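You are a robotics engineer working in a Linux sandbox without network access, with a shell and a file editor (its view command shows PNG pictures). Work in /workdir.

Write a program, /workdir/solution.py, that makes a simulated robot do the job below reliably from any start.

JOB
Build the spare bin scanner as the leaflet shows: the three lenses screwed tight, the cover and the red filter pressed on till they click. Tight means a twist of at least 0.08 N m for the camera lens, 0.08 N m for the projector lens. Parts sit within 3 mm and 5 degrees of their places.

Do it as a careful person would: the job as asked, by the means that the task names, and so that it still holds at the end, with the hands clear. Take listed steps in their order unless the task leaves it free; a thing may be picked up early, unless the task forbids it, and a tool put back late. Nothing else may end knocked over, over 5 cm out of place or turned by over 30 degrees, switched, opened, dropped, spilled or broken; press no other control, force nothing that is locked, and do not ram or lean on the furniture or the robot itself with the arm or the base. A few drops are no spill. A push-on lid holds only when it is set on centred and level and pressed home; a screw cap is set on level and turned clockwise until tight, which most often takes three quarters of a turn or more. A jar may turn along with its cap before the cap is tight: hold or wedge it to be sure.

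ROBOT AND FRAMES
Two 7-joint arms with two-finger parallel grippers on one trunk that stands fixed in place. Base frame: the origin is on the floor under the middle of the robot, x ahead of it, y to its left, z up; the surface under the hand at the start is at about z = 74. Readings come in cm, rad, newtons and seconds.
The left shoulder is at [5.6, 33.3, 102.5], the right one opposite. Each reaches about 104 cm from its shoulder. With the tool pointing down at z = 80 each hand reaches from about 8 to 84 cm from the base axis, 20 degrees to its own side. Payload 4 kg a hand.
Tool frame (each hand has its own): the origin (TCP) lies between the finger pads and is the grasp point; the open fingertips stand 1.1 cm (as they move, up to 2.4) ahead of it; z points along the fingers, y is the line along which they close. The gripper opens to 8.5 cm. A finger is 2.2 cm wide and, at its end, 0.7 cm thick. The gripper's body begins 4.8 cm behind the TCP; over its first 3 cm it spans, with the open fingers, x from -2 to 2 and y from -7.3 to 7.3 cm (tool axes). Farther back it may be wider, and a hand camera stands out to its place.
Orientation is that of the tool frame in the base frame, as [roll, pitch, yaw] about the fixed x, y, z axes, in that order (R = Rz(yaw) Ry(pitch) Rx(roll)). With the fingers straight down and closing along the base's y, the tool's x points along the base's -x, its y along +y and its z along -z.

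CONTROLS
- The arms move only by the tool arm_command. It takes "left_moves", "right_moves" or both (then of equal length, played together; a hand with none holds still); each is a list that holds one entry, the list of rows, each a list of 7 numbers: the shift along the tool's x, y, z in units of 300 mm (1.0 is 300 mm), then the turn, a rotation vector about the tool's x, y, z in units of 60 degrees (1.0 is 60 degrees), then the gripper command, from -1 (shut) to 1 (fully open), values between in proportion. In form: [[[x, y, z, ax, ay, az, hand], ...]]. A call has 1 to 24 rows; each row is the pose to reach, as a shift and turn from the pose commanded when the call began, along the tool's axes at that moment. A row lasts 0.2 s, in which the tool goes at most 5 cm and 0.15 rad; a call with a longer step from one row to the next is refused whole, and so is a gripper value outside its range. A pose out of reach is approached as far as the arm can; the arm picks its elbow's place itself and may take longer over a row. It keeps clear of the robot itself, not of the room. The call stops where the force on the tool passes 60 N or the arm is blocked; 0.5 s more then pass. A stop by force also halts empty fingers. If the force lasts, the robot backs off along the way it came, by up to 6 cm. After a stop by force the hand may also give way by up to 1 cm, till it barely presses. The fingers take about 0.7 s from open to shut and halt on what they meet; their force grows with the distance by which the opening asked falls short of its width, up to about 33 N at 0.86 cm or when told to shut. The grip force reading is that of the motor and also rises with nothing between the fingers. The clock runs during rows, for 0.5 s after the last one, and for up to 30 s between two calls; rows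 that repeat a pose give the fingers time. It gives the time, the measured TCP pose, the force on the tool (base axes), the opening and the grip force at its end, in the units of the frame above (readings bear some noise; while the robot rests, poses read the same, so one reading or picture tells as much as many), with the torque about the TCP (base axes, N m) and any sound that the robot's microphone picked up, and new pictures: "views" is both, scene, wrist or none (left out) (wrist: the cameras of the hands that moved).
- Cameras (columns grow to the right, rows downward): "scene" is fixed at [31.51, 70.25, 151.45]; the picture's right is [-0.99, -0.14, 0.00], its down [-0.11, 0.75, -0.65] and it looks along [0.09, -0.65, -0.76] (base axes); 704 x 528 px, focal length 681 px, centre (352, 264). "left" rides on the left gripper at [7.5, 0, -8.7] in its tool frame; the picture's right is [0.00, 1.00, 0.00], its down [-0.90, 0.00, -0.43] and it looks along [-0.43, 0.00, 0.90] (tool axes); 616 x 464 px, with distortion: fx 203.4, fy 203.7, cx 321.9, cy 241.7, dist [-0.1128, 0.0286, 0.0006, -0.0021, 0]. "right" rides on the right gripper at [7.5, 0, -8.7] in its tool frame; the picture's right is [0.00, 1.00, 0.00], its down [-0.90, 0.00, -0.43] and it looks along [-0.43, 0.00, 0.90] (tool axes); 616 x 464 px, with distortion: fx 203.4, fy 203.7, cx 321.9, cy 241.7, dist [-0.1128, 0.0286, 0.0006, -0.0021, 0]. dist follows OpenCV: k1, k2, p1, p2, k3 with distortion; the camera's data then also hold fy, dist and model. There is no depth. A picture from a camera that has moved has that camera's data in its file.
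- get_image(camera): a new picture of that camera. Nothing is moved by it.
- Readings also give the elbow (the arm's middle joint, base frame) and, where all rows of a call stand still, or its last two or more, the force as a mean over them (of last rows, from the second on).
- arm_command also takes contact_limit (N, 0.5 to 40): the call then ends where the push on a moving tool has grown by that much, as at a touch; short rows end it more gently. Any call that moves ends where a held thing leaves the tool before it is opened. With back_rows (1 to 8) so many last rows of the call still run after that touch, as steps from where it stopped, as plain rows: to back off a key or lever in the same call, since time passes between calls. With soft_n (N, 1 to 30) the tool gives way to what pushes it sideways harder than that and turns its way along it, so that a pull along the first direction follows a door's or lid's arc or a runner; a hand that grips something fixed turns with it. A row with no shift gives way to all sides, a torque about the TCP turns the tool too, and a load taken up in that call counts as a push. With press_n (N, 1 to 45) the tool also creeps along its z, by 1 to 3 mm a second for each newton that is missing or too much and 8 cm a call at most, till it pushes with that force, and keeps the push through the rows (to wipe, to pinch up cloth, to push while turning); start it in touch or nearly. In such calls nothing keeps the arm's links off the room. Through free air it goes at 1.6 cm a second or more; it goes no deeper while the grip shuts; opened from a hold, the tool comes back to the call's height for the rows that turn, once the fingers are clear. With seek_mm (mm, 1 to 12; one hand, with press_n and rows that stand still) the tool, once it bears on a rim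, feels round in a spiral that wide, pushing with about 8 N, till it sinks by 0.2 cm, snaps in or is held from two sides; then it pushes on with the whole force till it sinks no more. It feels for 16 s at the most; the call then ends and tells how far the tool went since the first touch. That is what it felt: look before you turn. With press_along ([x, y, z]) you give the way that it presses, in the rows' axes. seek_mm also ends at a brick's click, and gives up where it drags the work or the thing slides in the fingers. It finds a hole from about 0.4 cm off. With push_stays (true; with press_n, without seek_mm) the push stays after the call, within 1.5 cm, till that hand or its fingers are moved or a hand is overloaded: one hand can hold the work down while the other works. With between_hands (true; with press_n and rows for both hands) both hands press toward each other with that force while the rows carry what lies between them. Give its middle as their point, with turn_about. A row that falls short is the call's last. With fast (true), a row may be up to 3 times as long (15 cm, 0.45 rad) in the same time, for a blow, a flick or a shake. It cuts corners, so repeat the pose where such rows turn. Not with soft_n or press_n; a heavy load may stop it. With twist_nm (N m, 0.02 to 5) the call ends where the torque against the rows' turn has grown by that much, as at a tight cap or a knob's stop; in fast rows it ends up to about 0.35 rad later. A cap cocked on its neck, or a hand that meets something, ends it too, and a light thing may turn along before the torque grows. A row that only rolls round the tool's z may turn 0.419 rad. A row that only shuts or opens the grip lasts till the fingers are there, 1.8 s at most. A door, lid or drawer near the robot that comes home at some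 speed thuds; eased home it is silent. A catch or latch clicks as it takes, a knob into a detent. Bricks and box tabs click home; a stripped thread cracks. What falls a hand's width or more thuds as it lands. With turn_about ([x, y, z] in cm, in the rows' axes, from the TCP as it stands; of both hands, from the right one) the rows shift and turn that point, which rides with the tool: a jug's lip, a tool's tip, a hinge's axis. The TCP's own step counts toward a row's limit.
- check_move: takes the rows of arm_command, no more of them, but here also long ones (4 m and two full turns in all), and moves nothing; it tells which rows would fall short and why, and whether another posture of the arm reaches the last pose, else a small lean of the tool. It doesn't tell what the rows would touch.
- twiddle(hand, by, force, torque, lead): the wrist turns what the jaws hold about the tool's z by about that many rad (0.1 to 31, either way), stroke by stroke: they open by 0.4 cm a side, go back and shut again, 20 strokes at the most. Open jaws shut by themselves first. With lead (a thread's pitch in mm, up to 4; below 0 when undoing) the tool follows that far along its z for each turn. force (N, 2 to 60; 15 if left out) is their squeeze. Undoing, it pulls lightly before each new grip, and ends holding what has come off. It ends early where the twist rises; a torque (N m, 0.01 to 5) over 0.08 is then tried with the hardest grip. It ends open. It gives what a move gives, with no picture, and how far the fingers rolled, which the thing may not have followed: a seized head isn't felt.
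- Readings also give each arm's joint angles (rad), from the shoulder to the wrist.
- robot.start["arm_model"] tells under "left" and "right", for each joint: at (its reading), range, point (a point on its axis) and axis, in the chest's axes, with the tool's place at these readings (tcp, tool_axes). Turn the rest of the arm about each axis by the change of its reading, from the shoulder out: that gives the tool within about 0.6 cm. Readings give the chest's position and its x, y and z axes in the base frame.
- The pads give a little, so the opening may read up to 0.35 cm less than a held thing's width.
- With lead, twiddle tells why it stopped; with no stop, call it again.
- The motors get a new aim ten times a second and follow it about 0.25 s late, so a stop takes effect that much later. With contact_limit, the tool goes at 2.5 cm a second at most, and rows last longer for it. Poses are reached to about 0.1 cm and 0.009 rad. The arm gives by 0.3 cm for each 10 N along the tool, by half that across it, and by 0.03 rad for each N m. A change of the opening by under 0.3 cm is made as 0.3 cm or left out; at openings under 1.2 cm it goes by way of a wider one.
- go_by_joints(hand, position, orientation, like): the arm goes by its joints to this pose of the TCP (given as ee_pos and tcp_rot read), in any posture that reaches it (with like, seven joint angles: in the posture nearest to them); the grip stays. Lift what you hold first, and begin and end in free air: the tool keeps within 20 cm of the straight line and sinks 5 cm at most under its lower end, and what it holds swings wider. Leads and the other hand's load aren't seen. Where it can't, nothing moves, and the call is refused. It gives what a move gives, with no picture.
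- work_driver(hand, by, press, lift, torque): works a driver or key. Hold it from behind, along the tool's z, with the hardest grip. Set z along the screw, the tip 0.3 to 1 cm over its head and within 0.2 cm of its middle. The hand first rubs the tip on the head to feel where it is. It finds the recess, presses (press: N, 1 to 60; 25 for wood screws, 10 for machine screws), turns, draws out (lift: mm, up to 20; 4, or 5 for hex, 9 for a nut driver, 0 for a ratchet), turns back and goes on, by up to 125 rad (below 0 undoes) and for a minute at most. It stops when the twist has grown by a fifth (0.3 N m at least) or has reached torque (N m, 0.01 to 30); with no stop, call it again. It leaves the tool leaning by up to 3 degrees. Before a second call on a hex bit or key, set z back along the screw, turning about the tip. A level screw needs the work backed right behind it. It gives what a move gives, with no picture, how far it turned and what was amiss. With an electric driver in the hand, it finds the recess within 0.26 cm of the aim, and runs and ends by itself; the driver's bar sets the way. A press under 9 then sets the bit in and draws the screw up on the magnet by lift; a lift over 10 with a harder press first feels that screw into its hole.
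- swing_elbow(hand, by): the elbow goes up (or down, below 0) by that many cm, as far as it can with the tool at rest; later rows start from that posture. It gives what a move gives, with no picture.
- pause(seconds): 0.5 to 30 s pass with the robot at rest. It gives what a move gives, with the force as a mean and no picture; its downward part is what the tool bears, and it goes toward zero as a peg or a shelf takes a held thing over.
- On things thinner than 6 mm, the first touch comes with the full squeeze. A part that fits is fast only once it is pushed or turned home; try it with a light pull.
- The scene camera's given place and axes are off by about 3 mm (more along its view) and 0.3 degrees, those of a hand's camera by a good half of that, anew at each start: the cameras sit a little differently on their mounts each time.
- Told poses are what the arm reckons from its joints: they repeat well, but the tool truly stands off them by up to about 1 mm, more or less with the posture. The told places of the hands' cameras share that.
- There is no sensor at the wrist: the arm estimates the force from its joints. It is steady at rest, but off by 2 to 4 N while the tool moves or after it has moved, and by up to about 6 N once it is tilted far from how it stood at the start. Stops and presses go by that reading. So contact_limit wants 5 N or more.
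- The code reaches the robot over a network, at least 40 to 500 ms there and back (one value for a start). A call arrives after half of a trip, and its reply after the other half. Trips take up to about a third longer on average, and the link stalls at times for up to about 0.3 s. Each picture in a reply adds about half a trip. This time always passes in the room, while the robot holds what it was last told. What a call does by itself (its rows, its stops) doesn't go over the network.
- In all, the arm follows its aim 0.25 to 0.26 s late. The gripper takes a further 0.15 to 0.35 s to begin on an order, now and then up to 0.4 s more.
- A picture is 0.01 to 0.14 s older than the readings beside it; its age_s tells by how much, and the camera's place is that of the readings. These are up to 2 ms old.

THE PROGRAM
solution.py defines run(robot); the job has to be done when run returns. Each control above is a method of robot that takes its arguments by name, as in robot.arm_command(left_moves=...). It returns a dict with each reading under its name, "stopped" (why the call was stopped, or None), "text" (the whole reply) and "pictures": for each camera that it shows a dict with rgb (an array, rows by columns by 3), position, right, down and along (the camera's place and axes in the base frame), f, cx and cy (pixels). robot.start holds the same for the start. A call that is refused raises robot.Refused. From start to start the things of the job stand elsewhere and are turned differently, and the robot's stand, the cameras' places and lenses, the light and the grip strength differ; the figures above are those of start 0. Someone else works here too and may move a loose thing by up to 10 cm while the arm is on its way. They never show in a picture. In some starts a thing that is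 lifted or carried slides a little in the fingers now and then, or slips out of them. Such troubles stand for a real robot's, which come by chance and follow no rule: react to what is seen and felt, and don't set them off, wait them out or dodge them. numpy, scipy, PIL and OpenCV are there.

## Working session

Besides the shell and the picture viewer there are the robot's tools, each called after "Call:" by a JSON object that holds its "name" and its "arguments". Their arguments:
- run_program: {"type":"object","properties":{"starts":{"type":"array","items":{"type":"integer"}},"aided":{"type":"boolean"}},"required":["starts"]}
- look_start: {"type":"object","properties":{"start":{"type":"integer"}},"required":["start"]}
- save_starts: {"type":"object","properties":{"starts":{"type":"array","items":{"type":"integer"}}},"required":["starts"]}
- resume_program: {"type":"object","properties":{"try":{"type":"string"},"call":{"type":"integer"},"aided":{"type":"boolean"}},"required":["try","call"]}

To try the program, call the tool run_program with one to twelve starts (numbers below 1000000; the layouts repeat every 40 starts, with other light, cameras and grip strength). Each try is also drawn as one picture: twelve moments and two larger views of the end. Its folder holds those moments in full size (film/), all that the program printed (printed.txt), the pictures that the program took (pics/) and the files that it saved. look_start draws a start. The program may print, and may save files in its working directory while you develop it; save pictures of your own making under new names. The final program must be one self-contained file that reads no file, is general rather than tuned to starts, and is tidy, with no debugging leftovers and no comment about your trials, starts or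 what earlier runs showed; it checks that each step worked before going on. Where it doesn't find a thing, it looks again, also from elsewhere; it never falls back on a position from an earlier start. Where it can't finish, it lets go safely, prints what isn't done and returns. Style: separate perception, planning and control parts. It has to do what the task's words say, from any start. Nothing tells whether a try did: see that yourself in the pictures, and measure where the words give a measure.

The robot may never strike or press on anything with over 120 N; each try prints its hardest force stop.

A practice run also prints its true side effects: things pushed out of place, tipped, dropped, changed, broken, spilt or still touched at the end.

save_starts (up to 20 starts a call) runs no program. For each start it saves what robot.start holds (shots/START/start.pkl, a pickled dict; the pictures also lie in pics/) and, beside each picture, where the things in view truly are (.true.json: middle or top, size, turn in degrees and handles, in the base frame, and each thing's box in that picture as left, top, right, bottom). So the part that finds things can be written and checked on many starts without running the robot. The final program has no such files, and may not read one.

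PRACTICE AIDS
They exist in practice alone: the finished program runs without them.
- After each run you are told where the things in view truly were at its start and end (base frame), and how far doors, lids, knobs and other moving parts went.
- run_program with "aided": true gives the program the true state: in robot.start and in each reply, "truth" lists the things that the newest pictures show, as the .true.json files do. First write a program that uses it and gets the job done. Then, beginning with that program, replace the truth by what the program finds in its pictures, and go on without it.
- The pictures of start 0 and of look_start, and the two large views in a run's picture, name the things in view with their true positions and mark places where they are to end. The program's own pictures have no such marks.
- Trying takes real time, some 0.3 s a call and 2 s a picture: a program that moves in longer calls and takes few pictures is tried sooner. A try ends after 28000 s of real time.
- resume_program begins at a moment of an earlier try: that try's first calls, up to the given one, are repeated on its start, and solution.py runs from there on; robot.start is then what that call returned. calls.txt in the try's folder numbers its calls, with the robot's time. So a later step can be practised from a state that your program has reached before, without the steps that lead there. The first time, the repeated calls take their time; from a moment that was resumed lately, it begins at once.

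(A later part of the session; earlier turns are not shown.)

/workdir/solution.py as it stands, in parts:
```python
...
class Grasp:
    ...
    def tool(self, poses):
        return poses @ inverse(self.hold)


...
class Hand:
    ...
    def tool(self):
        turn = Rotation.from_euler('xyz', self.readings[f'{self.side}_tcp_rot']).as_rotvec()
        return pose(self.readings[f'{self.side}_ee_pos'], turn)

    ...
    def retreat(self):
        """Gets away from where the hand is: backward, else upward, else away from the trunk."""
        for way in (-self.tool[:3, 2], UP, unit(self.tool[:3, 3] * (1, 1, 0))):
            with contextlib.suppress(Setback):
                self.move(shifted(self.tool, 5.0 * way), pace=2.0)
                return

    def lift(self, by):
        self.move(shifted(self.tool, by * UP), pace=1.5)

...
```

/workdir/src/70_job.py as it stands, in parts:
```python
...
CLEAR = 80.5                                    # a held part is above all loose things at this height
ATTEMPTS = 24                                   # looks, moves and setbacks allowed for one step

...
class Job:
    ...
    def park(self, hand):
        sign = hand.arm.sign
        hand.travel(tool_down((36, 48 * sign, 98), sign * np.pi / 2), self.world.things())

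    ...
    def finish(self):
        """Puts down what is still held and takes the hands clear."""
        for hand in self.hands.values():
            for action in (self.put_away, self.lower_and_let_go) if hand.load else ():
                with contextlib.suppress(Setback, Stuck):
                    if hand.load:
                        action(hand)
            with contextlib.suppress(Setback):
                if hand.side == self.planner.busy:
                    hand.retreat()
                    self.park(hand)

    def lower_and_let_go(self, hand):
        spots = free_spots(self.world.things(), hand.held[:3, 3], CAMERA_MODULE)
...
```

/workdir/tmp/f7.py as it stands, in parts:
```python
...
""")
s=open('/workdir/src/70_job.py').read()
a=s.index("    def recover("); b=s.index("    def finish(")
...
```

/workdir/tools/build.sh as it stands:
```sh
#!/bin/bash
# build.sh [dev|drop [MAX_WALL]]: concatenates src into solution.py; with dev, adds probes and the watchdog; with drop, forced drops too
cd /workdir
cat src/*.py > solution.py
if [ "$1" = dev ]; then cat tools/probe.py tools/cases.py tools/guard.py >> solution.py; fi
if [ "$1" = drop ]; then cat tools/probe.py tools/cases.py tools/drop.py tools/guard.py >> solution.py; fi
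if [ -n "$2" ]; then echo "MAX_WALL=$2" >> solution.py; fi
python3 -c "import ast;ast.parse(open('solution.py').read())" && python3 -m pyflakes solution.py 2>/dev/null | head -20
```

```bash
cd /workdir && cat src/48_world.py && cat src/10_geometry.py
```

```text
# ======================================================================
# Perception: what is known of the table
# ======================================================================

def closer_fit(shape, T, views, leeway, scatter):
    """A known pose made exact by new views: the pose and its share."""
    starts = shifted(np.tile(T, (9, 1, 1)), scatter * lattice((-1, -1, 0), (1, 1, 0), 1))
    poses = refine(shape, starts, views, (5, 4, 3, 2, 1.5), leeway)
    score, share, _ = judge(shape, poses, views)
    return poses[score.argmax()], share[score.argmax()]


def agree(part, T, within, tilt):
    """Whether a fitted pose is about that of an upright part."""
    return length(apply(T, part.shape.middle) - part.middle) < within and tilt_of(T) < tilt


def well_known(part):
    """Whether a part can be gripped without a study; cards and the heat sink look much alike in other poses."""
    plain = part.untouched and part.resting and part.share > SURE and part.shape not in CARDS + (HEAT_SINK,)
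    return plain or part.placed or bool(part.views)


class World:
    """The things on the table, and the parts that are still to be fitted."""

    def __init__(self, needed, fixed):
        self.needed, self.fixed = list(needed), list(fixed)
        self.board = self.scanner = None
        self.slots = dict(zip(CARDS, SLOTS))
        self.loose, self.fitted = [], []        # the fitted parts' poses are in the scanner's frame
        self.mistakes = []                      # finds that proved wrong

    def seated(self):
        return [Thing(part.shape, self.scanner.pose @ part.pose) for part in self.fitted]

    def things(self, but=None):
        known = [self.board, self.scanner] + self.fixed + self.seated() + self.loose
        return [thing for thing in known if thing is not None and thing is not but]

    def around(self, thing):
        return [other for other in self.things(thing) if other.clearance(thing.middle) < 8 + thing.shape.size.max() / 2]

    def missing(self):
        return list((Counter(self.needed) - Counter(part.shape for part in self.loose)).elements())

    def scanner_top(self):
        return max(apply(thing.pose, thing.shape.corners)[:, 2].max() for thing in [self.scanner] + self.seated())

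    def note_fitted(self, part):
        self.needed.remove(part.shape)
        if part.shape is COVER:
            self.scanner.shape, self.fitted = SCANNER, []
        else:
            self.fitted.append(Thing(part.shape, inverse(self.scanner.pose) @ part.pose))

    def find_board(self, views):
        T, share = find_board(views)
        if share > 0.3:
            self.board = Thing(BOARD, T, share)
        return share > 0.3

    def find_surroundings(self, views):
        basket, leaflet, shirt = (find(views, self.board.pose) for find in (find_basket, find_leaflet, find_cloth))
        found = [Thing(BASKET, basket), Thing(LEAFLET, leaflet), Thing(shirt, pose())]
        self.fixed += [thing for thing in found if thing.shape is not None and thing.pose is not None]

    def find_scanner(self, views):
        shape = self.scanner.shape if self.scanner else CHASSIS
        T, share = find_on_board(shape, views, self.board.pose)
        if share > LIKELY:
            self.scanner = Thing(shape, T, share)
        return share > LIKELY

    def calibrate(self, wide, close):
        """Learns how a camera sits from its views of the chassis; false if the close ones don't all agree then."""
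        if len(close) < 2 or not (self.check_scanner(close[-1]) or self.find_scanner(close[-2:])):
            return False
        self.scanner.pose = calibrate(CHASSIS, self.scanner.pose, wide + close)
        return all(judge(CHASSIS, self.scanner.pose[None], [view])[1][0] > SURE for view in close)

    def read_marks(self, views):
        """Which slot has the green mark beside it, and which the blue."""
        marks = apply(self.scanner.pose, [(x, -3.4, 0.62) for x in SLOTS])
        votes = 0
        for view in views:
            colours = view.colours(view.project(marks))
            votes += (likeness(colours, 'green') - likeness(colours, 'blue')) * view.among([self.scanner]).sees(marks) @ (1, -1)
        self.slots = dict(zip(CARDS, SLOTS if votes >= 0 else SLOTS[::-1]))

    def check_scanner(self, view, load=None):
        """Makes the scanner's pose exact for this hand; false if the view doesn't show it there."""
        screens = self.around(self.scanner) + ([Thing(load.shape, view.tool @ load.pose)] if load else [])
        T, share = closer_fit(self.scanner.shape, self.scanner.pose, [view.among(screens)], (1, 1, 0.1, 0.002, 0.002, 0.1), 0.2)
        if share > SURE:
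            self.scanner.pose, self.scanner.share = flat_pose(T[0, 3], T[1, 3], BOARD_TOP, yaw_of(T)), share
        return share > SURE

    def check_part(self, part, views):
        """Makes a part's pose exact; false if the new views don't show it there."""
        views, earlier = ([view.among(self.around(part)) for view in some] for some in (views, part.views))
        leeway = (1, 1, 0.06, 1e-4, 1e-4, 0.5) if part.resting else (0.5, 0.5, 0.3, 0.15, 0.15, 0.15)
        T, _ = closer_fit(part.shape, part.pose, views + earlier, leeway, 0.15 if earlier else 0.35)
        share = judge(part.shape, T[None], views)[1][0]
        if share > LIKELY:
            part.pose, part.share = shifted(T, part.resting * (part.pose - T)[2, 3] * UP), share
        return share > LIKELY

    def study(self, part, views):
        """Fits a part anew from close views; false if they don't show it."""
        self.loose.remove(part)
        found = part if stands_in_slot(part) else fit_part(part.shape, part.middle, views, self.things(), part.pose)
        if not (views and found and found.share > LIKELY and self.check_part(found, views)):
            return False
        if found.shape in CARDS and (blueness(found.pose, views) > 0) != (found.shape is BLUE_CARD):
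            return False
        if found.shape is FILTER:
            found.pose = faced_rightly(found.pose, part.pose, [view.among(self.around(found)) for view in views])
        found.views = tuple(views)
        self.loose.append(found)
        return True

    def plainly_seated(self, part, view):
        """Whether one view leaves no doubt that a part has this pose."""
        T, share = closer_fit(part.shape, part.pose, [view.among(self.around(part))], (0.3, 0.3, 0.3, 0.1, 0.1, 0.05), 0.08)
        return share > 0.62 and agree(part, T, 0.4, 4 * DEG)

    def best_seen_seated(self, part, views):
        """Whether of all poses near by, this one explains the views best."""
        found = fit_part(part.shape, part.middle, views, self.things(but=part), part.pose)
        return bool(found) and found.share > LIKELY and agree(part, found.pose, 0.6, (15 if part.shape in CARDS else 9) * DEG)

    def search(self, views, middle, half, hints=()):
        """Forgets the loose parts that these views show to be gone, and seeks the missing ones in a stretch of the table."""
        for part in list(self.loose):
            showing = best_views([view.among(self.around(part)) for view in views], part.middle, 3)
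            if len(showing) > 1 and np.all(np.abs(part.middle[:2] - middle[:2]) < half) and not self.check_part(part, showing):
                self.loose.remove(part)
        if COVER in self.missing():
            self.loose += Search(views, self.things(), hints, self.mistakes).cover(self.board, self.scanner)
        if set(CARDS) & set(self.missing()):
            self.loose += [card for card in cards_in_rack(views, self.board) if card.shape in self.missing()
                           and all(other.clearance(card.middle) > 0.1 for other in self.loose)]
        wanted = [shape for shape in self.missing() if shape is not COVER]
        if wanted:
            marks = [Thing(MARK, self.scanner.pose @ pose((x, 0, 0))) for x in SLOTS]
            search = Search([view.without(marks) for view in views], self.things(), hints, self.mistakes)
            self.loose += search.small_parts(wanted, middle, half)

"""Builds the spare bin scanner as its leaflet shows.

Parts of this file: geometry, shapes, perception, planning, control, the job.
Lengths are in cm, angles in rad; a pose is a 4 x 4 matrix in the base frame.
"""
import contextlib
import copy
import itertools
from collections import Counter
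from dataclasses import dataclass, field, replace
from functools import cached_property, lru_cache

import cv2
import numpy as np
from scipy.spatial.transform import Rotation

cv2.setNumThreads(1)

# ======================================================================
# Geometry
# ======================================================================

UP = np.array([0.0, 0.0, 1.0])
DEG = np.pi / 180


def pose(at=(0, 0, 0), turn=(0, 0, 0)):
    """Pose from a place and a rotation vector; both may be stacks."""
    at, turn = np.broadcast_arrays(np.asarray(at, float), np.asarray(turn, float))
    out = np.zeros(at.shape[:-1] + (4, 4))
    out[..., :3, :3] = Rotation.from_rotvec(turn.reshape(-1, 3).copy()).as_matrix().reshape(at.shape + (3,))
    out[..., :3, 3] = at
    out[..., 3, 3] = 1
    return out


def flat_pose(x, y, z, yaw):
    return pose((x, y, z), (0, 0, yaw))


def inverse(T):
    return np.linalg.inv(T)


def apply(T, points):
    return np.asarray(points, float) @ np.swapaxes(T[..., :3, :3], -1, -2) + (
        T[..., None, :3, 3] if T.ndim > 2 else T[:3, 3])


def shifted(T, by):
    out = T.copy()
    out[..., :3, 3] += by
    return out


def turned(T, turn, about=None):
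    """T turned by a rotation vector (base axes) about a point, by default its own origin."""
    about = T[..., :3, 3] if about is None else np.asarray(about, float)
    return pose(about, turn) @ pose(-about) @ T


def rotation_vector(R):
    return Rotation.from_matrix(R).as_rotvec()


def turn_between(A, B):
    """Rotation vector (base axes) that takes the axes of A to those of B."""
    return rotation_vector(B[..., :3, :3] @ np.swapaxes(A[..., :3, :3], -1, -2))


def yaw_of(T):
    return np.arctan2(T[..., 1, 0], T[..., 0, 0])


def tilt_of(T):
    return np.arccos(np.clip(T[..., 2, 2], -1, 1))


def length(v):
    return np.sqrt(np.sum(np.square(v), axis=-1))


def unit(v):
    return v / (length(v)[..., None] + 1e-9)


def distance(A, B):
    return length(A[..., :3, 3] - B[..., :3, 3])


def wrap(angle, period=2 * np.pi):
    return (angle + period / 2) % period - period / 2


def ramp(x, zero, one):
    return np.clip((x - zero) / (one - zero), 0, 1)


def turn_onto(a, b):
    """Shortest rotation vector that takes the direction a to b."""
    axis = np.cross(a, b)
    if length(axis) < 1e-6:
        axis = np.cross(a, (0.3, 0.5, 0.8))
    return unit(axis) * np.arccos(np.clip(a @ b, -1, 1))


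def lattice(lo, hi, step):
    """Points that fill a box, its faces included."""
    ticks = [np.linspace(a, b, int(np.ceil((b - a) / step - 1e-6)) + 1) for a, b in zip(lo, hi)]
    return np.stack(np.meshgrid(*ticks, indexing='ij'), -1).reshape(-1, len(ticks))


def box_clearance(points, lo, hi):
    """Distance of points from a box; below zero inside it."""
    out = np.maximum(np.asarray(lo) - points, points - np.asarray(hi))
    return length(np.maximum(out, 0)) + np.minimum(out.max(-1), 0)
```

```bash
cd /workdir && python3 - <<'E'
p='src/70_job.py'
s=open(p).read()
old="""                if hand.side == self.planner.busy:
                    hand.retreat()
                    self.park(hand)

    def lower_and_let_go"""
new="""                if hand.side == self.planner.busy:
                    hand.retreat()
                    hand.lift(max(RESTING - hand.tool[2, 3], 0))

    def lower_and_let_go"""
assert s.count(old)==1
s=s.replace(old,new)
old="ATTEMPTS = 24 "
new="RESTING = 104.0                                 # the hand that worked last ends this high, well clear of everything\nATTEMPTS = 24 "
assert s.count(old)==1
s=s.replace(old,new)
open(p,'w').write(s)
E
tools/build.sh && python3 tools/lint.py; grep -n "RESTING" solution.py; grep -n -i -E "truth|debug|trial|open\(|pickle|start [0-9]|run [0-9]|TODO|imwrite" solution.py; wc solution.py; cp solution.py final_candidate_021.py
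```

```text
used once: []
undefined: set()
long lines: 0 132
2005:RESTING = 104.0                                 # the hand that worked last ends this high, well clear of everything
2390:                    hand.lift(max(RESTING - hand.tool[2, 3], 0))
  2412  14797 121213 solution.py
```

```bash
cd /workdir && cat src/20_shapes.py src/30_views.py
```

```text
# ======================================================================
# Shapes: what the things look like, each in its own frame (z up from its foot)
# ======================================================================

class Shape:
    """Solids (boxes, upright drums) with the edges and coloured patches that a camera sees."""

    def __init__(self, name, step, symmetry=1, colour=None):
        self.name, self.step, self.colour = name, step, colour
        self.symmetry = symmetry                # like places round its z; 0 for a round thing
        self.boxes, self.drums = [], []
        self.edges = np.zeros((0, 8))           # point, direction, length, weight
        self.flanks = np.zeros((0, 3))          # radius, height, length: outlines of the drums
        self.patches = np.zeros((0, 7))         # point, normal, +1 if it has the thing's colour or -1
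        self.textures = np.zeros((0, 7))        # point, normal, +1 if the surface is plain there or -1 if ribbed

    def line(self, a, b, weight=1.0):
        a, b = np.array(a, float), np.array(b, float)
        n = max(1, round(length(b - a) / self.step))
        rows = [[*(a + (b - a) * (i + 0.5) / n), *unit(b - a), length(b - a) / n, weight] for i in range(n)]
        self.edges = np.vstack([self.edges, rows])
        return self

    def rectangle(self, x, y, half_x, half_y, z, weight=1.0):
        corners = [(x + i * half_x, y + j * half_y, z) for i, j in ((-1, -1), (1, -1), (1, 1), (-1, 1))]
        for a, b in zip(corners, corners[1:] + corners[:1]):
            self.line(a, b, weight)
        return self

    def circle(self, radius, z, x=0.0, weight=1.0):
        n = 4 * max(3, round(np.pi * radius / self.step / 2))
        rows = [[x + radius * np.cos(a), radius * np.sin(a), z, -np.sin(a), np.cos(a), 0, 2 * np.pi * radius / n, weight]
                for a in 2 * np.pi * (np.arange(n) + 0.5) / n]
        self.edges = np.vstack([self.edges, rows])
        return self

    def solid(self, lo, hi):
        self.boxes.append((np.array(lo, float), np.array(hi, float)))
        return self

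    def block(self, half_x, half_y, z0, z1, foot=1.0):
        self.solid((-half_x, -half_y, z0), (half_x, half_y, z1)).rectangle(0, 0, half_x, half_y, z1)
        if foot:
            self.rectangle(0, 0, half_x, half_y, z0, foot)
            for x, y in itertools.product((-half_x, half_x), (-half_y, half_y)):
                self.line((x, y, z0), (x, y, z1))
        return self

    def drum(self, radius, z0, z1, foot=1.0):
        self.drums.append((radius, z0, z1))
        n = max(1, round((z1 - z0) / self.step * 1.5))
        self.flanks = np.vstack([self.flanks, [[radius, z0 + (z1 - z0) * (i + 0.5) / n, (z1 - z0) / n] for i in range(n)]])
        return self.circle(radius, z1).circle(radius, z0, weight=foot)

    def _samples(self, points, sign):
        points = np.array(list(points), float)
        steps = 0.02 * np.eye(3)
        normals = unit(self.clearance(points[:, None] + steps) - self.clearance(points[:, None] - steps))
        return np.c_[points, normals, np.full(len(points), sign)]

    def paint(self, points, sign=1):
        self.patches = np.vstack([self.patches, self._samples(points, sign)])
        return self

    def plain(self, points, sign=1):
        self.textures = np.vstack([self.textures, self._samples(points, sign)])
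        return self

    def hulls(self):
        """The corners of each solid."""
        round_ = [[(r * np.cos(a), r * np.sin(a), z) for a in np.arange(16) * np.pi / 8 for z in (z0, z1)]
                  for r, z0, z1 in self.drums]
        return [np.array(list(itertools.product(*zip(lo, hi)))) for lo, hi in self.boxes] + [np.array(h) for h in round_]

    @cached_property
    def corners(self):
        return np.vstack(self.hulls())

    @cached_property
    def size(self):
        return np.ptp(self.corners, axis=0)

    @cached_property
    def middle(self):
        return self.corners.min(0) + self.size / 2

    @cached_property
    def skin(self):
        """Points spread over the surface."""
        blocks = [lattice(lo, hi, 0.7) for lo, hi in self.boxes]
        rings = [(r * np.cos(a), r * np.sin(a), z) for r, z0, z1 in self.drums
                 for a in np.arange(16) * np.pi / 8 for z in lattice([z0], [z1], 0.7)[:, 0]]
        points = np.vstack(blocks + [np.reshape(rings, (-1, 3))])
        return points[self.clearance(points) > -0.01]

    def clearance(self, points):
        """Distance of points (own frame) from the solids."""
        each = [box_clearance(points, lo, hi) for lo, hi in self.boxes]
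        if self.drums:
            section = np.stack([length(points[..., :2]), points[..., 2]], -1)
            each += [box_clearance(section, (-r, z0), (r, z1)) for r, z0, z1 in self.drums]
        return np.min(each, axis=0)

    def hides(self, points, eye, skin=0.04):
        """Which points (own frame) the solids hide from an eye."""
        ray = eye - points
        ray = np.where(np.abs(ray) < 1e-6, 1e-6, ray)
        hidden = np.zeros(ray.shape[:-1], bool)
        for lo, hi in self.boxes:
            a, b = (lo + skin - points) / ray, (hi - skin - points) / ray
            near, far = np.minimum(a, b), np.maximum(a, b)
            enter = np.maximum(np.maximum(near[..., 0], near[..., 1]), near[..., 2])
            leave = np.minimum(np.minimum(far[..., 0], far[..., 1]), far[..., 2])
            hidden |= leave > np.maximum(enter, 0)
        x, y, z = points[..., 0], points[..., 1], points[..., 2]
        run = ray[..., 0] ** 2 + ray[..., 1] ** 2
        closest = -(x * ray[..., 0] + y * ray[..., 1]) / run
        for radius, z0, z1 in self.drums:
            reach = np.sqrt(np.maximum(closest ** 2 - (x * x + y * y - (radius - skin) ** 2) / run, 0))
            a, b = (z0 + skin - z) / ray[..., 2], (z1 - skin - z) / ray[..., 2]
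            enter = np.maximum(closest - reach, np.minimum(a, b))
            hidden |= np.minimum(closest + reach, np.maximum(a, b)) > np.maximum(enter, 0)
        return hidden

    def outline(self, eyes):
        """Edge points, directions, lengths and weights as seen from each of a stack of eyes."""
        rows = np.broadcast_to(self.edges, (len(eyes),) + self.edges.shape)
        if self.drums:
            radius, z, size = np.tile(self.flanks, (2, 1)).T
            side = np.repeat((1, -1), len(self.flanks))
            away = length(eyes[:, :2])[:, None]
            angle = np.arctan2(eyes[:, 1], eyes[:, 0])[:, None] + side * np.arccos(np.minimum(radius / (away + 1e-6), 1))
            flanks = np.broadcast_arrays(radius * np.cos(angle), radius * np.sin(angle), z, 0, 0, 1, size, away > radius)
            rows = np.concatenate([rows, np.stack(flanks, -1)], axis=1)
        rows = rows.astype(np.float32)
        return rows[..., :3], rows[..., 3:6], rows[..., 6], rows[..., 7] * ~self.hides(rows[..., :3], eyes[:, None])


@dataclass(eq=False)
class Thing:
    shape: Shape
    pose: np.ndarray
    share: float = 1.0                          # how much of its shape the pictures bore out
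    resting: bool = True                        # it is known to stand or lie flat
    views: tuple = ()                           # the close pictures in which it was studied
    untouched: bool = False                     # it was found before the work began
    placed: bool = False                        # it was felt to be in its seat, but is not fast yet

    @property
    def middle(self):
        return apply(self.pose, self.shape.middle)

    def clearance(self, points):
        return self.shape.clearance(apply(inverse(self.pose), points))


def stands_in_slot(part):
    return part.shape in CARDS and part.resting and tilt_of(part.pose) < 10 * DEG


def face_points(half_x, half_y, z0, z1, inset=0.4):
    """A few points on each face of a block."""
    xs, ys, zs = (-half_x + inset, half_x - inset), (-half_y + inset, half_y - inset), (z0 + inset, z1 - inset)
    return [p for axes in (((-half_x, half_x), ys, zs), (xs, (-half_y, half_y), zs), (xs, ys, (z0, z1)))
            for p in itertools.product(*axes)]


def ring_points(radius, *heights):
    return [(radius * np.cos(a), radius * np.sin(a), z) for a in np.arange(10) * np.pi / 5 for z in heights]


def module_shape(name, half_x, half_y, ring, symmetry, colour):
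    shape = Shape(name, 0.7, symmetry, colour).block(half_x, half_y, 0, 3.0).drum(ring, 3.0, 3.7, foot=0.5)
    shape.plain(p for inset in (0.7, 1.2) for p in face_points(half_x, half_y, 0, 3.0, inset) if p[2] < 3)
    shape.plain(ring_points(0.4, 0)[::3])
    return shape.circle(ring - 0.24, 3.7).circle(0.38, 3.05).paint(face_points(half_x, half_y, 0, 3.0, 0.35))


def heat_sink_shape():
    """Nine fins on a plain base."""
    shape = Shape('heat sink', 0.7, 2, 'orange').solid((-1.2, -2.0, 0), (1.2, 2.0, 2.8)).rectangle(0, 0, 1.2, 2.0, 0)
    slots = (np.arange(8) - 3.5) * 0.475
    for y, weight in [(-2.0, 1.0), (2.0, 1.0)] + [(y + side, 0.15) for y in slots for side in (-0.135, 0.135)]:
        shape.line((-1.2, y, 2.8), (1.2, y, 2.8), weight)
        for x in (-1.2, 1.2):
            shape.line((x, y, 0.8 * (weight < 1)), (x, y, 2.8), weight)
    for x, y in itertools.product((-1.2, 1.2), slots):
        shape.line((x, y - 0.135, 0.8), (x, y + 0.135, 0.8), 2.0).line((x, y + 0.14, 2.8), (x, y + 0.34, 2.8), 1.0)
    ys = np.linspace(-1.5, 1.5, 7)
    shape.plain([(x, y, z) for y in ys for x, z in ((-1.2, 0.4), (1.2, 0.4), (-0.6, 0), (0.6, 0))])
    shape.plain([(x, y, z) for y in (-2.0, 2.0) for x in (-0.6, 0.6) for z in (0.7, 2.1)])
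    shape.plain([(x, y, z) for y in ys for x, z in ((-1.2, 1.2), (1.2, 1.2), (-1.2, 2.4), (1.2, 2.4), (-0.8, 2.8), (0.8, 2.8))], -1)
    return shape.paint(face_points(1.2, 2.0, 0, 2.8))


def card_shape(colour):
    """A card with its contacts along the foot and its chips above them, alike on both faces."""
    shape = Shape(colour + ' card', 0.5, 2, colour).block(0.1, 2.0, 0, 3.0).solid((-0.2, -0.7, 1.6), (0.2, 0.7, 2.8))
    for side in (-1, 1):
        chip = [(0.2 * side, y, z) for y, z in ((-0.7, 1.6), (0.7, 1.6), (0.7, 2.8), (-0.7, 2.8))]
        for a, b in zip(chip, chip[1:] + chip[:1]):
            shape.line(a, b, 0.7)
        shape.line((0.1 * side, -1.8, 0.62), (0.1 * side, 1.8, 0.62), 0.7)
        shape.paint([(0.1 * side, y, z) for y in (-1.55, -1.1, 1.1, 1.55) for z in (0.85, 2.6)])
        shape.paint([(0.2 * side, y, 2.2) for y in (-0.3, 0.3)] + [(0.1 * side, y, 0.35) for y in (-1.2, 1.2)], -1)
    return shape.paint([(0, y, 3.0) for y in (-1.2, 1.2)])


SLOTS = (-7.2, 6.74)                            # the cards' slots along the chassis
POCKETS = [(-11, 1.55, 1.55), (11, 1.55, 1.55), (-2.5, 2.3, 1.9), (2.93, 1.3, 2.1)] + [(x, 0.2, 2.1) for x in SLOTS]


def chassis_shape():
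    shape = Shape('chassis', 0.8).block(15.0, 4.0, 0, 0.6, foot=0)
    shape.solid((-13.8, -2.8, 0), (13.8, 2.8, 1.6)).solid((-13.5, -2.5, 0), (13.5, 2.5, 2.2))
    for x, half_x, half_y in POCKETS:
        shape.rectangle(x, 0, half_x, half_y, 2.2)
    for x in SLOTS:
        shape.rectangle(x, -3.4, 0.8, 0.4, 0.62)
    return shape


def cover_shape():
    shape = Shape('cover', 0.7, colour='dark').block(13.8, 2.8, 0, 3.0, foot=0.3)
    shape.paint(lattice((-13, -2.1, 3.0), (13, 2.1, 3.0), 4.2)).paint(lattice((-12, -2.8, 2.2), (12, 2.8, 2.2), 6.0))
    return shape.circle(1.3, 3.0, -11).circle(1.3, 3.0, 11).circle(1.45, 3.0, -2.5)


def scanner_shape():
    """The chassis with its cover on."""
    shape = Shape('scanner', 0.7).block(15.0, 4.0, 0, 0.6, foot=0).solid((-13.8, -2.8, 0), (13.8, 2.8, 4.6))
    for x in SLOTS:
        shape.rectangle(x, -3.4, 0.8, 0.4, 0.62)
    return shape.rectangle(0, 0, 13.8, 2.8, 4.6).circle(1.3, 4.6, -11).circle(1.3, 4.6, 11).circle(1.45, 4.6, -2.5)


def board_shape():
    """The kit board with its card rack and its strip for the lenses."""
    shape = Shape('kit board', 1.5).block(31.0, 16.5, 0, 1.0, foot=0)
    shape.solid((-28.2, -7.0, 0), (-26.2, 9.0, 2.1)).rectangle(-27.2, 1.0, 1.0, 8.0, 2.1)
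    return shape.solid((19.3, -5.7, 0), (22.7, 13.3, 1.4)).rectangle(21.0, 3.8, 1.7, 9.5, 1.4, 0.5)


def basket_shape():
    shape = Shape('basket', 1.2, 2).solid((-12.5, -16.0, 0), (12.5, 16.0, 7.0)).solid((-11.5, -13.0, 0), (11.5, 13.0, 9.5))
    for side in (-1, 1):
        shape.line((12.3 * side, -14, 7.0), (12.3 * side, 14, 7.0)).line((-10.5, 15.7 * side, 7.0), (10.5, 15.7 * side, 7.0))
    return shape


CAMERA_MODULE = module_shape('camera module', 1.45, 1.45, 1.2, 4, 'orange').paint(ring_points(1.08, 3.7), -1)
PROJECTOR_MODULE = module_shape('projector module', 2.2, 1.8, 1.32, 2, 'pale')
HEAT_SINK = heat_sink_shape()
GREEN_CARD, BLUE_CARD = card_shape('green'), card_shape('blue')
CAMERA_LENS = (Shape('camera lens', 0.6, 0, 'black').drum(0.8, 0, 0.45, foot=0.6).drum(1.47, 0.45, 3.3)
               .circle(1.05, 3.3, weight=0.7).circle(1.49, 1.2, weight=0.7).circle(1.49, 1.4, weight=0.7)
               .paint(ring_points(1.47, 0.85, 2.0, 2.9)).paint(ring_points(0.8, 0.15), -1))
PROJECTOR_LENS = (Shape('projector lens', 0.6, 0, 'silver').drum(0.9, 0, 0.45, foot=0.6).drum(1.68, 0.45, 3.3)
                  .drum(1.4, 3.3, 3.9, foot=0.5).circle(0.98, 3.9)
                  .paint(ring_points(1.68, 1.0, 2.8) + ring_points(1.2, 3.9)))
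FILTER = (Shape('filter', 0.6, 0, 'red').drum(1.73, 0, 1.3).circle(1.3, 1.3).circle(1.47, 0, weight=0.7)
          .paint(ring_points(1.73, 0.6) + ring_points(1.55, 0, 1.3)))
CHASSIS, COVER, SCANNER = chassis_shape(), cover_shape(), scanner_shape()
BOARD, BASKET = board_shape(), basket_shape()
MARK = Shape('mark', 2.0).solid((-0.9, -3.9, 0.6), (0.9, -2.9, 0.65))                  # beside a slot of the chassis
LEAFLET = Shape('leaflet', 2.0).solid((-21.5, 0, 0), (21.5, 10.0, 30.0))
LEAFLET_LEAN = pose(turn=(-27 * DEG, 0, 0))             # about its foot edge
SHOULDER = Shape('shoulder', 2.0, 0).drum(9.0, -34.0, 8.0)
CARDS, LENSES = (GREEN_CARD, BLUE_CARD), (CAMERA_LENS, PROJECTOR_LENS)

TABLE_TOP, BOARD_TOP = 74.0, 75.0


# The gripper, in its tool frame.

FULL_OPENING = 8.5


def fingertip(opening):
    """How far the fingertips stand ahead of the TCP."""
    swing = 0.656 - (FULL_OPENING - opening) / 11.42
    return 1.1 + 5.3 * (np.sqrt(1 - swing ** 2) - 0.755)


def finger_boxes(opening):
    half, tip = opening / 2, fingertip(opening)
    one = [((-1.1, half, tip - 3.8), (1.1, half + 0.75, tip)),
           ((-1.35, half + 0.7, tip - 3.8), (1.35, half + 1.45, tip - 1.7)),
           ((-1.95, half + 0.2, tip - 5.8), (1.95, half + 2.2, tip - 3.7)),
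           ((-1.95, half + 1.0, tip - 6.5), (1.95, half + 3.1, tip - 4.6)),
           ((-1.95, 0.6, -9.0), (1.95, max(half + 3.1, 6.2), tip - 6.4))]
    return one + [((lo[0], -hi[1], lo[2]), (hi[0], -lo[1], hi[2])) for lo, hi in one]


HAND_BOXES = [((-3.2, -4.3, -14.0), (3.2, 4.3, -6.2)),          # body
              ((-4.7, -4.7, -34.0), (4.7, 4.7, -12.5)),         # wrist
              ((3.0, -2.5, -13.5), (10.5, 2.5, -7.6)),          # camera
              ((4.0, -5.0, -22.0), (9.0, 5.0, -13.5))]          # housing behind it


# ======================================================================
# Perception: pictures
# ======================================================================

def sample(image, uv):
    """Bilinear values of an image at pixel places; zero outside it."""
    flat = uv.reshape(-1, 2).astype(np.float32)
    padded = np.concatenate([flat, np.zeros((-len(flat) % 512, 2), np.float32)]).reshape(-1, 512, 2)
    values = cv2.remap(image, padded, None, cv2.INTER_LINEAR).reshape((-1,) + image.shape[2:])
    return values[:len(flat)].reshape(uv.shape[:-1] + image.shape[2:])


@dataclass
class Camera:
    """What has been learnt about a hand's camera."""
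    mount: np.ndarray = field(default_factory=pose)         # correction of its told pose
    grey: np.ndarray = field(default_factory=lambda: np.float32([135, 135, 135]))


class View:
    """A hand camera's picture, with the place of the camera and of the tool that carries it."""

    def __init__(self, picture, tool, opening, source):
        self.rgb, self.tool, self.opening = picture['rgb'], tool, opening
        self.focal = np.array([picture['f'], picture.get('fy', picture['f'])], np.float32)
        self.centre = np.array([picture['cx'], picture['cy']], np.float32)
        self.lens = [float(k) for k in picture.get('dist', np.zeros(5))]
        self.told = pose(picture['position'])
        self.told[:3, :3] = Rotation.from_matrix(np.array([picture[k] for k in ('right', 'down', 'along')]).T).as_matrix()
        self.source = source
        self.clear = self._clear_of_fingers()
        self.screens = []                       # things that may stand in the way

    @property
    def camera(self):
        return self.told @ self.source.mount

    @property
    def eye(self):
        return self.camera[:3, 3]

    def pixels(self, local):
        """Pixel places of points given in the camera's axes; far outside for what it cannot see."""
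        depth = np.maximum(local[..., 2], 1e-3)
        x, y = np.clip(local[..., 0] / depth, -3, 3), np.clip(local[..., 1] / depth, -3, 3)
        k1, k2, p1, p2, k3 = self.lens
        r = x * x + y * y
        radial = np.where(r < 5, 1 + r * (k1 + r * (k2 + r * k3)), 9)
        bent = np.stack([x * radial + 2 * p1 * x * y + p2 * (r + 2 * x * x),
                         y * radial + 2 * p2 * x * y + p1 * (r + 2 * y * y)], -1)
        return bent * self.focal + self.centre

    def project(self, points):
        return self.pixels(apply(inverse(self.camera), points).astype(np.float32))

    def sees(self, points):
        points = np.asarray(points, float)
        return (sample(self.clear, self.project(points)) > 200) & ~self.screened(points)

    def blank(self, mask, hulls, margin):
        """Clears the outlines of convex solids (base frame) in a mask."""
        for corners in hulls:
            pairs = np.array(list(itertools.combinations(range(len(corners)), 2)) if len(corners) == 8 else [(0, 0)])
            between = [corners[pairs[:, 0]] * s + corners[pairs[:, 1]] * (1 - s) for s in (0.25, 0.5, 0.75)]
            outline = cv2.convexHull(np.round(self.project(np.vstack([corners] + between))).astype(np.int32))
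            cv2.fillConvexPoly(mask, outline, 0)
            cv2.polylines(mask, [outline], True, 0, 2 * margin + 1)
        return mask

    def _clear_of_fingers(self):
        mask = np.zeros(self.rgb.shape[:2], np.uint8)
        mask[4:-4, 4:-4] = 255
        boxes = finger_boxes(self.opening) + [((-3.2, -4.3, -8.0), (3.2, 4.3, -6.2))]
        return self.blank(mask, [apply(self.tool, list(itertools.product(*zip(*box)))) for box in boxes], 2)

    def without(self, things):
        """A copy of this view that ignores the parts of the picture that show these things."""
        other = copy.copy(self)
        other.clear = self.blank(self.clear.copy(), [apply(t.pose, h) for t in things for h in t.shape.hulls()], 2)
        return other

    def among(self, things):
        """A copy of this view that knows what these things hide."""
        other = copy.copy(self)
        other.screens = things
        return other

    def screened(self, points):
        hidden = np.zeros(points.shape[:-1], bool)
        for thing in self.screens:
            to_thing = inverse(thing.pose)
            hidden |= thing.shape.hides(apply(to_thing, points), apply(to_thing, self.eye), skin=0.08)
        return hidden

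    def slopes(self):
        """Colour gradient tensor (xx, xy, yy), in units of the picture's grain."""
        if id(self.rgb) not in SLOPES:
            smooth = cv2.GaussianBlur(np.sqrt(self.rgb.astype(np.float32) + 20), (0, 0), 0.6)
            gx, gy = cv2.Scharr(smooth, -1, 1, 0), cv2.Scharr(smooth, -1, 0, 1)
            ones = np.ones((1, 3), np.float32)
            tensor = cv2.merge([cv2.transform(a * b, ones) for a, b in ((gx, gx), (gx, gy), (gy, gy))])
            grain = np.median(tensor[::4, ::4, 0] + tensor[::4, ::4, 2])
            SLOPES[id(self.rgb)] = (self.rgb, tensor / np.float32(grain + 4.0))
            if len(SLOPES) > 8:
                del SLOPES[next(iter(SLOPES))]
        return SLOPES[id(self.rgb)][1]

    def plainness(self, uv):
        """How even the picture is round pixel places, from 0 to 1."""
        tensor = sample(self.slopes(), uv)
        return ramp(np.sqrt(tensor[..., 0] + tensor[..., 2]), 7.0, 2.5)

    def colours(self, uv):
        """Colours at pixel places, with the kit board's grey as (1, 1, 1)."""
        mean = sample(self.rgb, uv + 0.35) / np.float32(2) + sample(self.rgb, uv - 0.35) / np.float32(2)
        return (mean + 4) / (self.source.grey + 4)


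SLOPES = {}


def likeness(colours, name):
    """How much colours (relative to the board's grey) look like the named one, from 0 to 1."""
    r, g, b = colours[..., 0], colours[..., 1], colours[..., 2]
    light = (r + g + b) / 3
    warm, greenish = (r - b) / (r + b + 0.1), (g - (r + b) / 2) / (light + 0.05)
    yellowish = (g - b) / np.maximum(r - b, 0.05)
    plain = ramp(np.abs(warm), 0.26, 0.17) * ramp(np.abs(greenish), 0.15, 0.08)
    return {
        'orange': lambda: ramp(warm, 0.1, 0.24) * ramp(yellowish, 0.12, 0.22) * ramp(r / g, 1.03, 1.15),
        'red': lambda: ramp(warm, 0.12, 0.25) * ramp(yellowish, 0.24, 0.14),
        'green': lambda: ramp(greenish, 0.21, 0.33),
        'blue': lambda: ramp(warm, -0.1, -0.22),
        'black': lambda: ramp(light, 0.7, 0.48) * ramp(np.abs(warm), 0.3, 0.2) * ramp(greenish, 0.22, 0.12),
        'paper': lambda: ramp(light, 0.95, 1.15) * ramp(np.abs(greenish), 0.12, 0.07),
        'dark': lambda: ramp(light, 1.1, 0.9) * ramp(greenish, 0.12, 0.07),
        'pale': lambda: (0.6 * ramp(light, 0.45, 0.7) + 0.4 * ramp(light, 1.05, 1.25)) * plain,
        'silver': lambda: ramp(light, 0.45, 0.8) * plain,
    }[name]()


# ======================================================================
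# Perception: fitting a shape to the edges in pictures
# ======================================================================

def edge_strength(view, uv, normal):
    """How strongly the picture changes across a line through uv with this normal (0 to 1), and the raw slope."""
    xx, xy, yy = np.moveaxis(sample(view.slopes(), uv), -1, 0)
    nx, ny = normal[..., 0], normal[..., 1]
    across = xx * nx * nx + 2 * xy * nx * ny + yy * ny * ny
    slope = np.sqrt(np.maximum(across - 3 * (xx + yy - across), 0))
    return slope / (slope + 2.5), slope


class Traces:
    """The edge points of a shape at a stack of poses, as one view shows them."""

    def __init__(self, shape, poses, view):
        to_camera = (inverse(view.camera) @ poses).astype(np.float32)
        points, along, size, weight = shape.outline(inverse(to_camera)[:, :3, 3])
        local = apply(to_camera, points).astype(np.float32)
        along = along @ np.swapaxes(to_camera[:, :3, :3], 1, 2)
        across = np.cross(unit(local), along)
        facing = length(across)
        across /= facing[..., None] + 1e-6
        self.view, self.local, self.uv = view, local, view.pixels(local)
        tangent = unit(view.pixels(local + 0.05 * along) - self.uv)
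        self.normal = np.stack([-tangent[..., 1], tangent[..., 0]], -1)
        self.gain = np.sum((view.pixels(local + 0.05 * across) - self.uv) * self.normal, -1) / 0.05
        self.pull = across * self.gain[..., None]           # pixels along the normal for each cm, camera axes
        self.weight = weight * facing * size * (sample(view.clear, self.uv) > 200)
        if view.screens:
            self.weight *= ~view.screened(apply(poses, points))

    def match(self, reach):
        """Pixel offsets to the likeliest edge within reach (pixels), and the trust in each."""
        offsets, trust = np.zeros((2,) + self.weight.shape, np.float32)
        live = self.weight > 0
        if not live.any():
            return offsets, trust
        step = max(0.7, reach / 5)
        ticks = np.arange(-np.ceil(reach / step) - 1, np.ceil(reach / step) + 2, dtype=np.float32) * step
        normal = self.normal[live][:, None]
        strength, slope = edge_strength(self.view, self.uv[live][:, None] + ticks[:, None] * normal, normal)
        peaks = (slope[:, 1:-1] >= slope[:, :-2]) & (slope[:, 1:-1] > slope[:, 2:])
        merit = peaks * strength[:, 1:-1] ** 2 * np.exp(-0.5 * (ticks[1:-1] / (0.7 * reach)) ** 2)
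        rows, best = np.arange(len(merit)), merit.argmax(1)
        before, top, after = slope[rows, best], slope[rows, best + 1], slope[rows, best + 2]
        offsets[live] = ticks[best + 1] + step * np.clip(0.5 * (after - before) / (2 * top - before - after + 1e-6), -1, 1)
        trust[live] = merit[rows, best]
        return offsets, trust * self.weight / (1 + (offsets / (0.5 * reach)) ** 2)

    def support(self):
        return edge_strength(self.view, self.uv, self.normal)[0]


ANYHOW = (3.0, 3.0, 3.0, 1.0, 1.0, 1.0)             # leeway of a fit: cm along, rad about x, y, z
STANDING = (3.0, 3.0, 0.001, 1e-4, 1e-4, 1.0)


def refine(shape, poses, views, reaches, leeway=ANYHOW, axes=np.eye(3)):
    """Moves a stack of poses so that the shape's edges fall on the pictures' edges.

    The leeway, along and about the given axes, tells how far the poses are expected to be off.
    """
    spread = np.kron(np.eye(2), axes)
    stiffness = spread @ np.diag(0.1 / np.square(leeway)) @ spread.T
    moved = np.zeros((len(poses), 6))
    for reach in reaches:
        middle = apply(poses, [shape.middle])[:, 0]
        normal = np.tile(stiffness + np.diag([0.5] * 3 + [2.0] * 3), (len(poses), 1, 1))
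        pull = -moved @ stiffness
        for view in views:
            traces = Traces(shape, poses, view)
            offsets, trust = traces.match(reach)
            lever = traces.local - apply(inverse(view.camera), middle)[:, None].astype(np.float32)
            to_base = view.camera[:3, :3].T.astype(np.float32)
            rows = np.concatenate([traces.pull @ to_base, np.cross(lever, traces.pull) @ to_base], -1)
            weighted = np.swapaxes(rows * trust[..., None], 1, 2)
            normal += weighted @ rows
            pull += (weighted @ offsets[..., None])[..., 0]
        step = np.linalg.solve(normal, pull[..., None])[..., 0]
        poses = shifted(turned(poses, step[:, 3:], middle), step[:, :3])
        moved += step
    return poses


def misfit(shape, poses, view, samples, measure):
    """The share of a shape's surface samples at which a measure on the picture is not as their sign says."""
    own, eyes = samples[:, :3], apply(inverse(poses), [view.eye])
    points = apply(poses, own)
    weight = ramp(np.sum(unit(eyes - own) * samples[:, 3:6], -1), 0.2, 0.7) * ~shape.hides(own, eyes) * view.sees(points)
    wrong = 0.5 - samples[:, 6] * (measure(view.project(points)) - 0.5)
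    return np.sum(weight * wrong, 1) / (weight.sum(1) + 1.5)


def judge(shape, poses, views):
    """For a stack of poses: a score to rank them by, the share of the shape that the pictures bear out,
    and the length of edge that a picture should show."""
    score, found, sought = np.zeros((3, len(poses)))
    for view in views:
        traces = Traces(shape, poses, view)
        backed, drawn = np.sum(traces.weight * traces.support(), 1), traces.weight.sum(1)
        wrong = 0
        if shape.colour:
            wrong += misfit(shape, poses, view, shape.patches, lambda uv: likeness(view.colours(uv), shape.colour))
        if len(shape.textures):
            wrong += 0.7 * misfit(shape, poses, view, shape.textures, view.plainness)
        score += backed - (0.35 + 0.4 * wrong) * drawn
        found += backed * (1 - 0.5 * wrong)
        sought += drawn
    return score / len(views), found / np.maximum(sought, 5.0), sought / len(views)


def calibrate(shape, T, views):
    """Finds how a camera truly sits on its hand, from its views of one standing thing that the last of them shows at T.

    Gives the thing's pose.
    """
    camera, seen, results = views[0].source, inverse(views[-1].camera) @ T, []
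    for shift in lattice((-0.3, -0.3, -0.4), (0.3, 0.3, 0), 0.4):
        camera.mount = pose(shift)
        found = adjust_mount(shape, flat_pose(*(views[-1].camera @ seen)[:2, 3], T[2, 3], yaw_of(T)), views)
        results.append((judge(shape, found[None], views)[0][0], found, camera.mount))
    _, T, camera.mount = max(results, key=lambda result: result[0])
    return T


def adjust_mount(shape, T, views):
    """Moves a camera on its hand, and a standing thing, till the thing's edges fall on those in all views."""
    mount = views[0].source.mount
    stiffness = np.diag(0.1 / np.square([0.2] * 3 + [0.004] * 3 + [3.0, 3.0, 1.0]))
    for reach in (4, 3, 2.5, 2, 1.5, 1.5):
        normal = stiffness.copy()
        pull = -stiffness @ np.r_[mount[:3, 3], rotation_vector(mount[:3, :3]), 0, 0, 0]
        for view in views:
            traces = Traces(shape, T[None], view)
            offsets, trust = (a[0] for a in traces.match(reach))
            local, along = traces.local[0], traces.pull[0]
            to_base = view.camera[:3, :3].T
            turning = np.cross(local - apply(inverse(view.camera), T[:3, 3]), along) @ to_base
            rows = np.c_[-along, -np.cross(local, along), (along @ to_base)[:, :2], turning[:, 2]]
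            normal += (rows.T * trust) @ rows
            pull += (rows.T * trust) @ offsets
        step = np.linalg.solve(normal, pull)
        mount[:] = mount @ pose(step[:3], step[3:6])
        T = shifted(turned(T, UP * step[8]), (step[6], step[7], 0))
    return T
```

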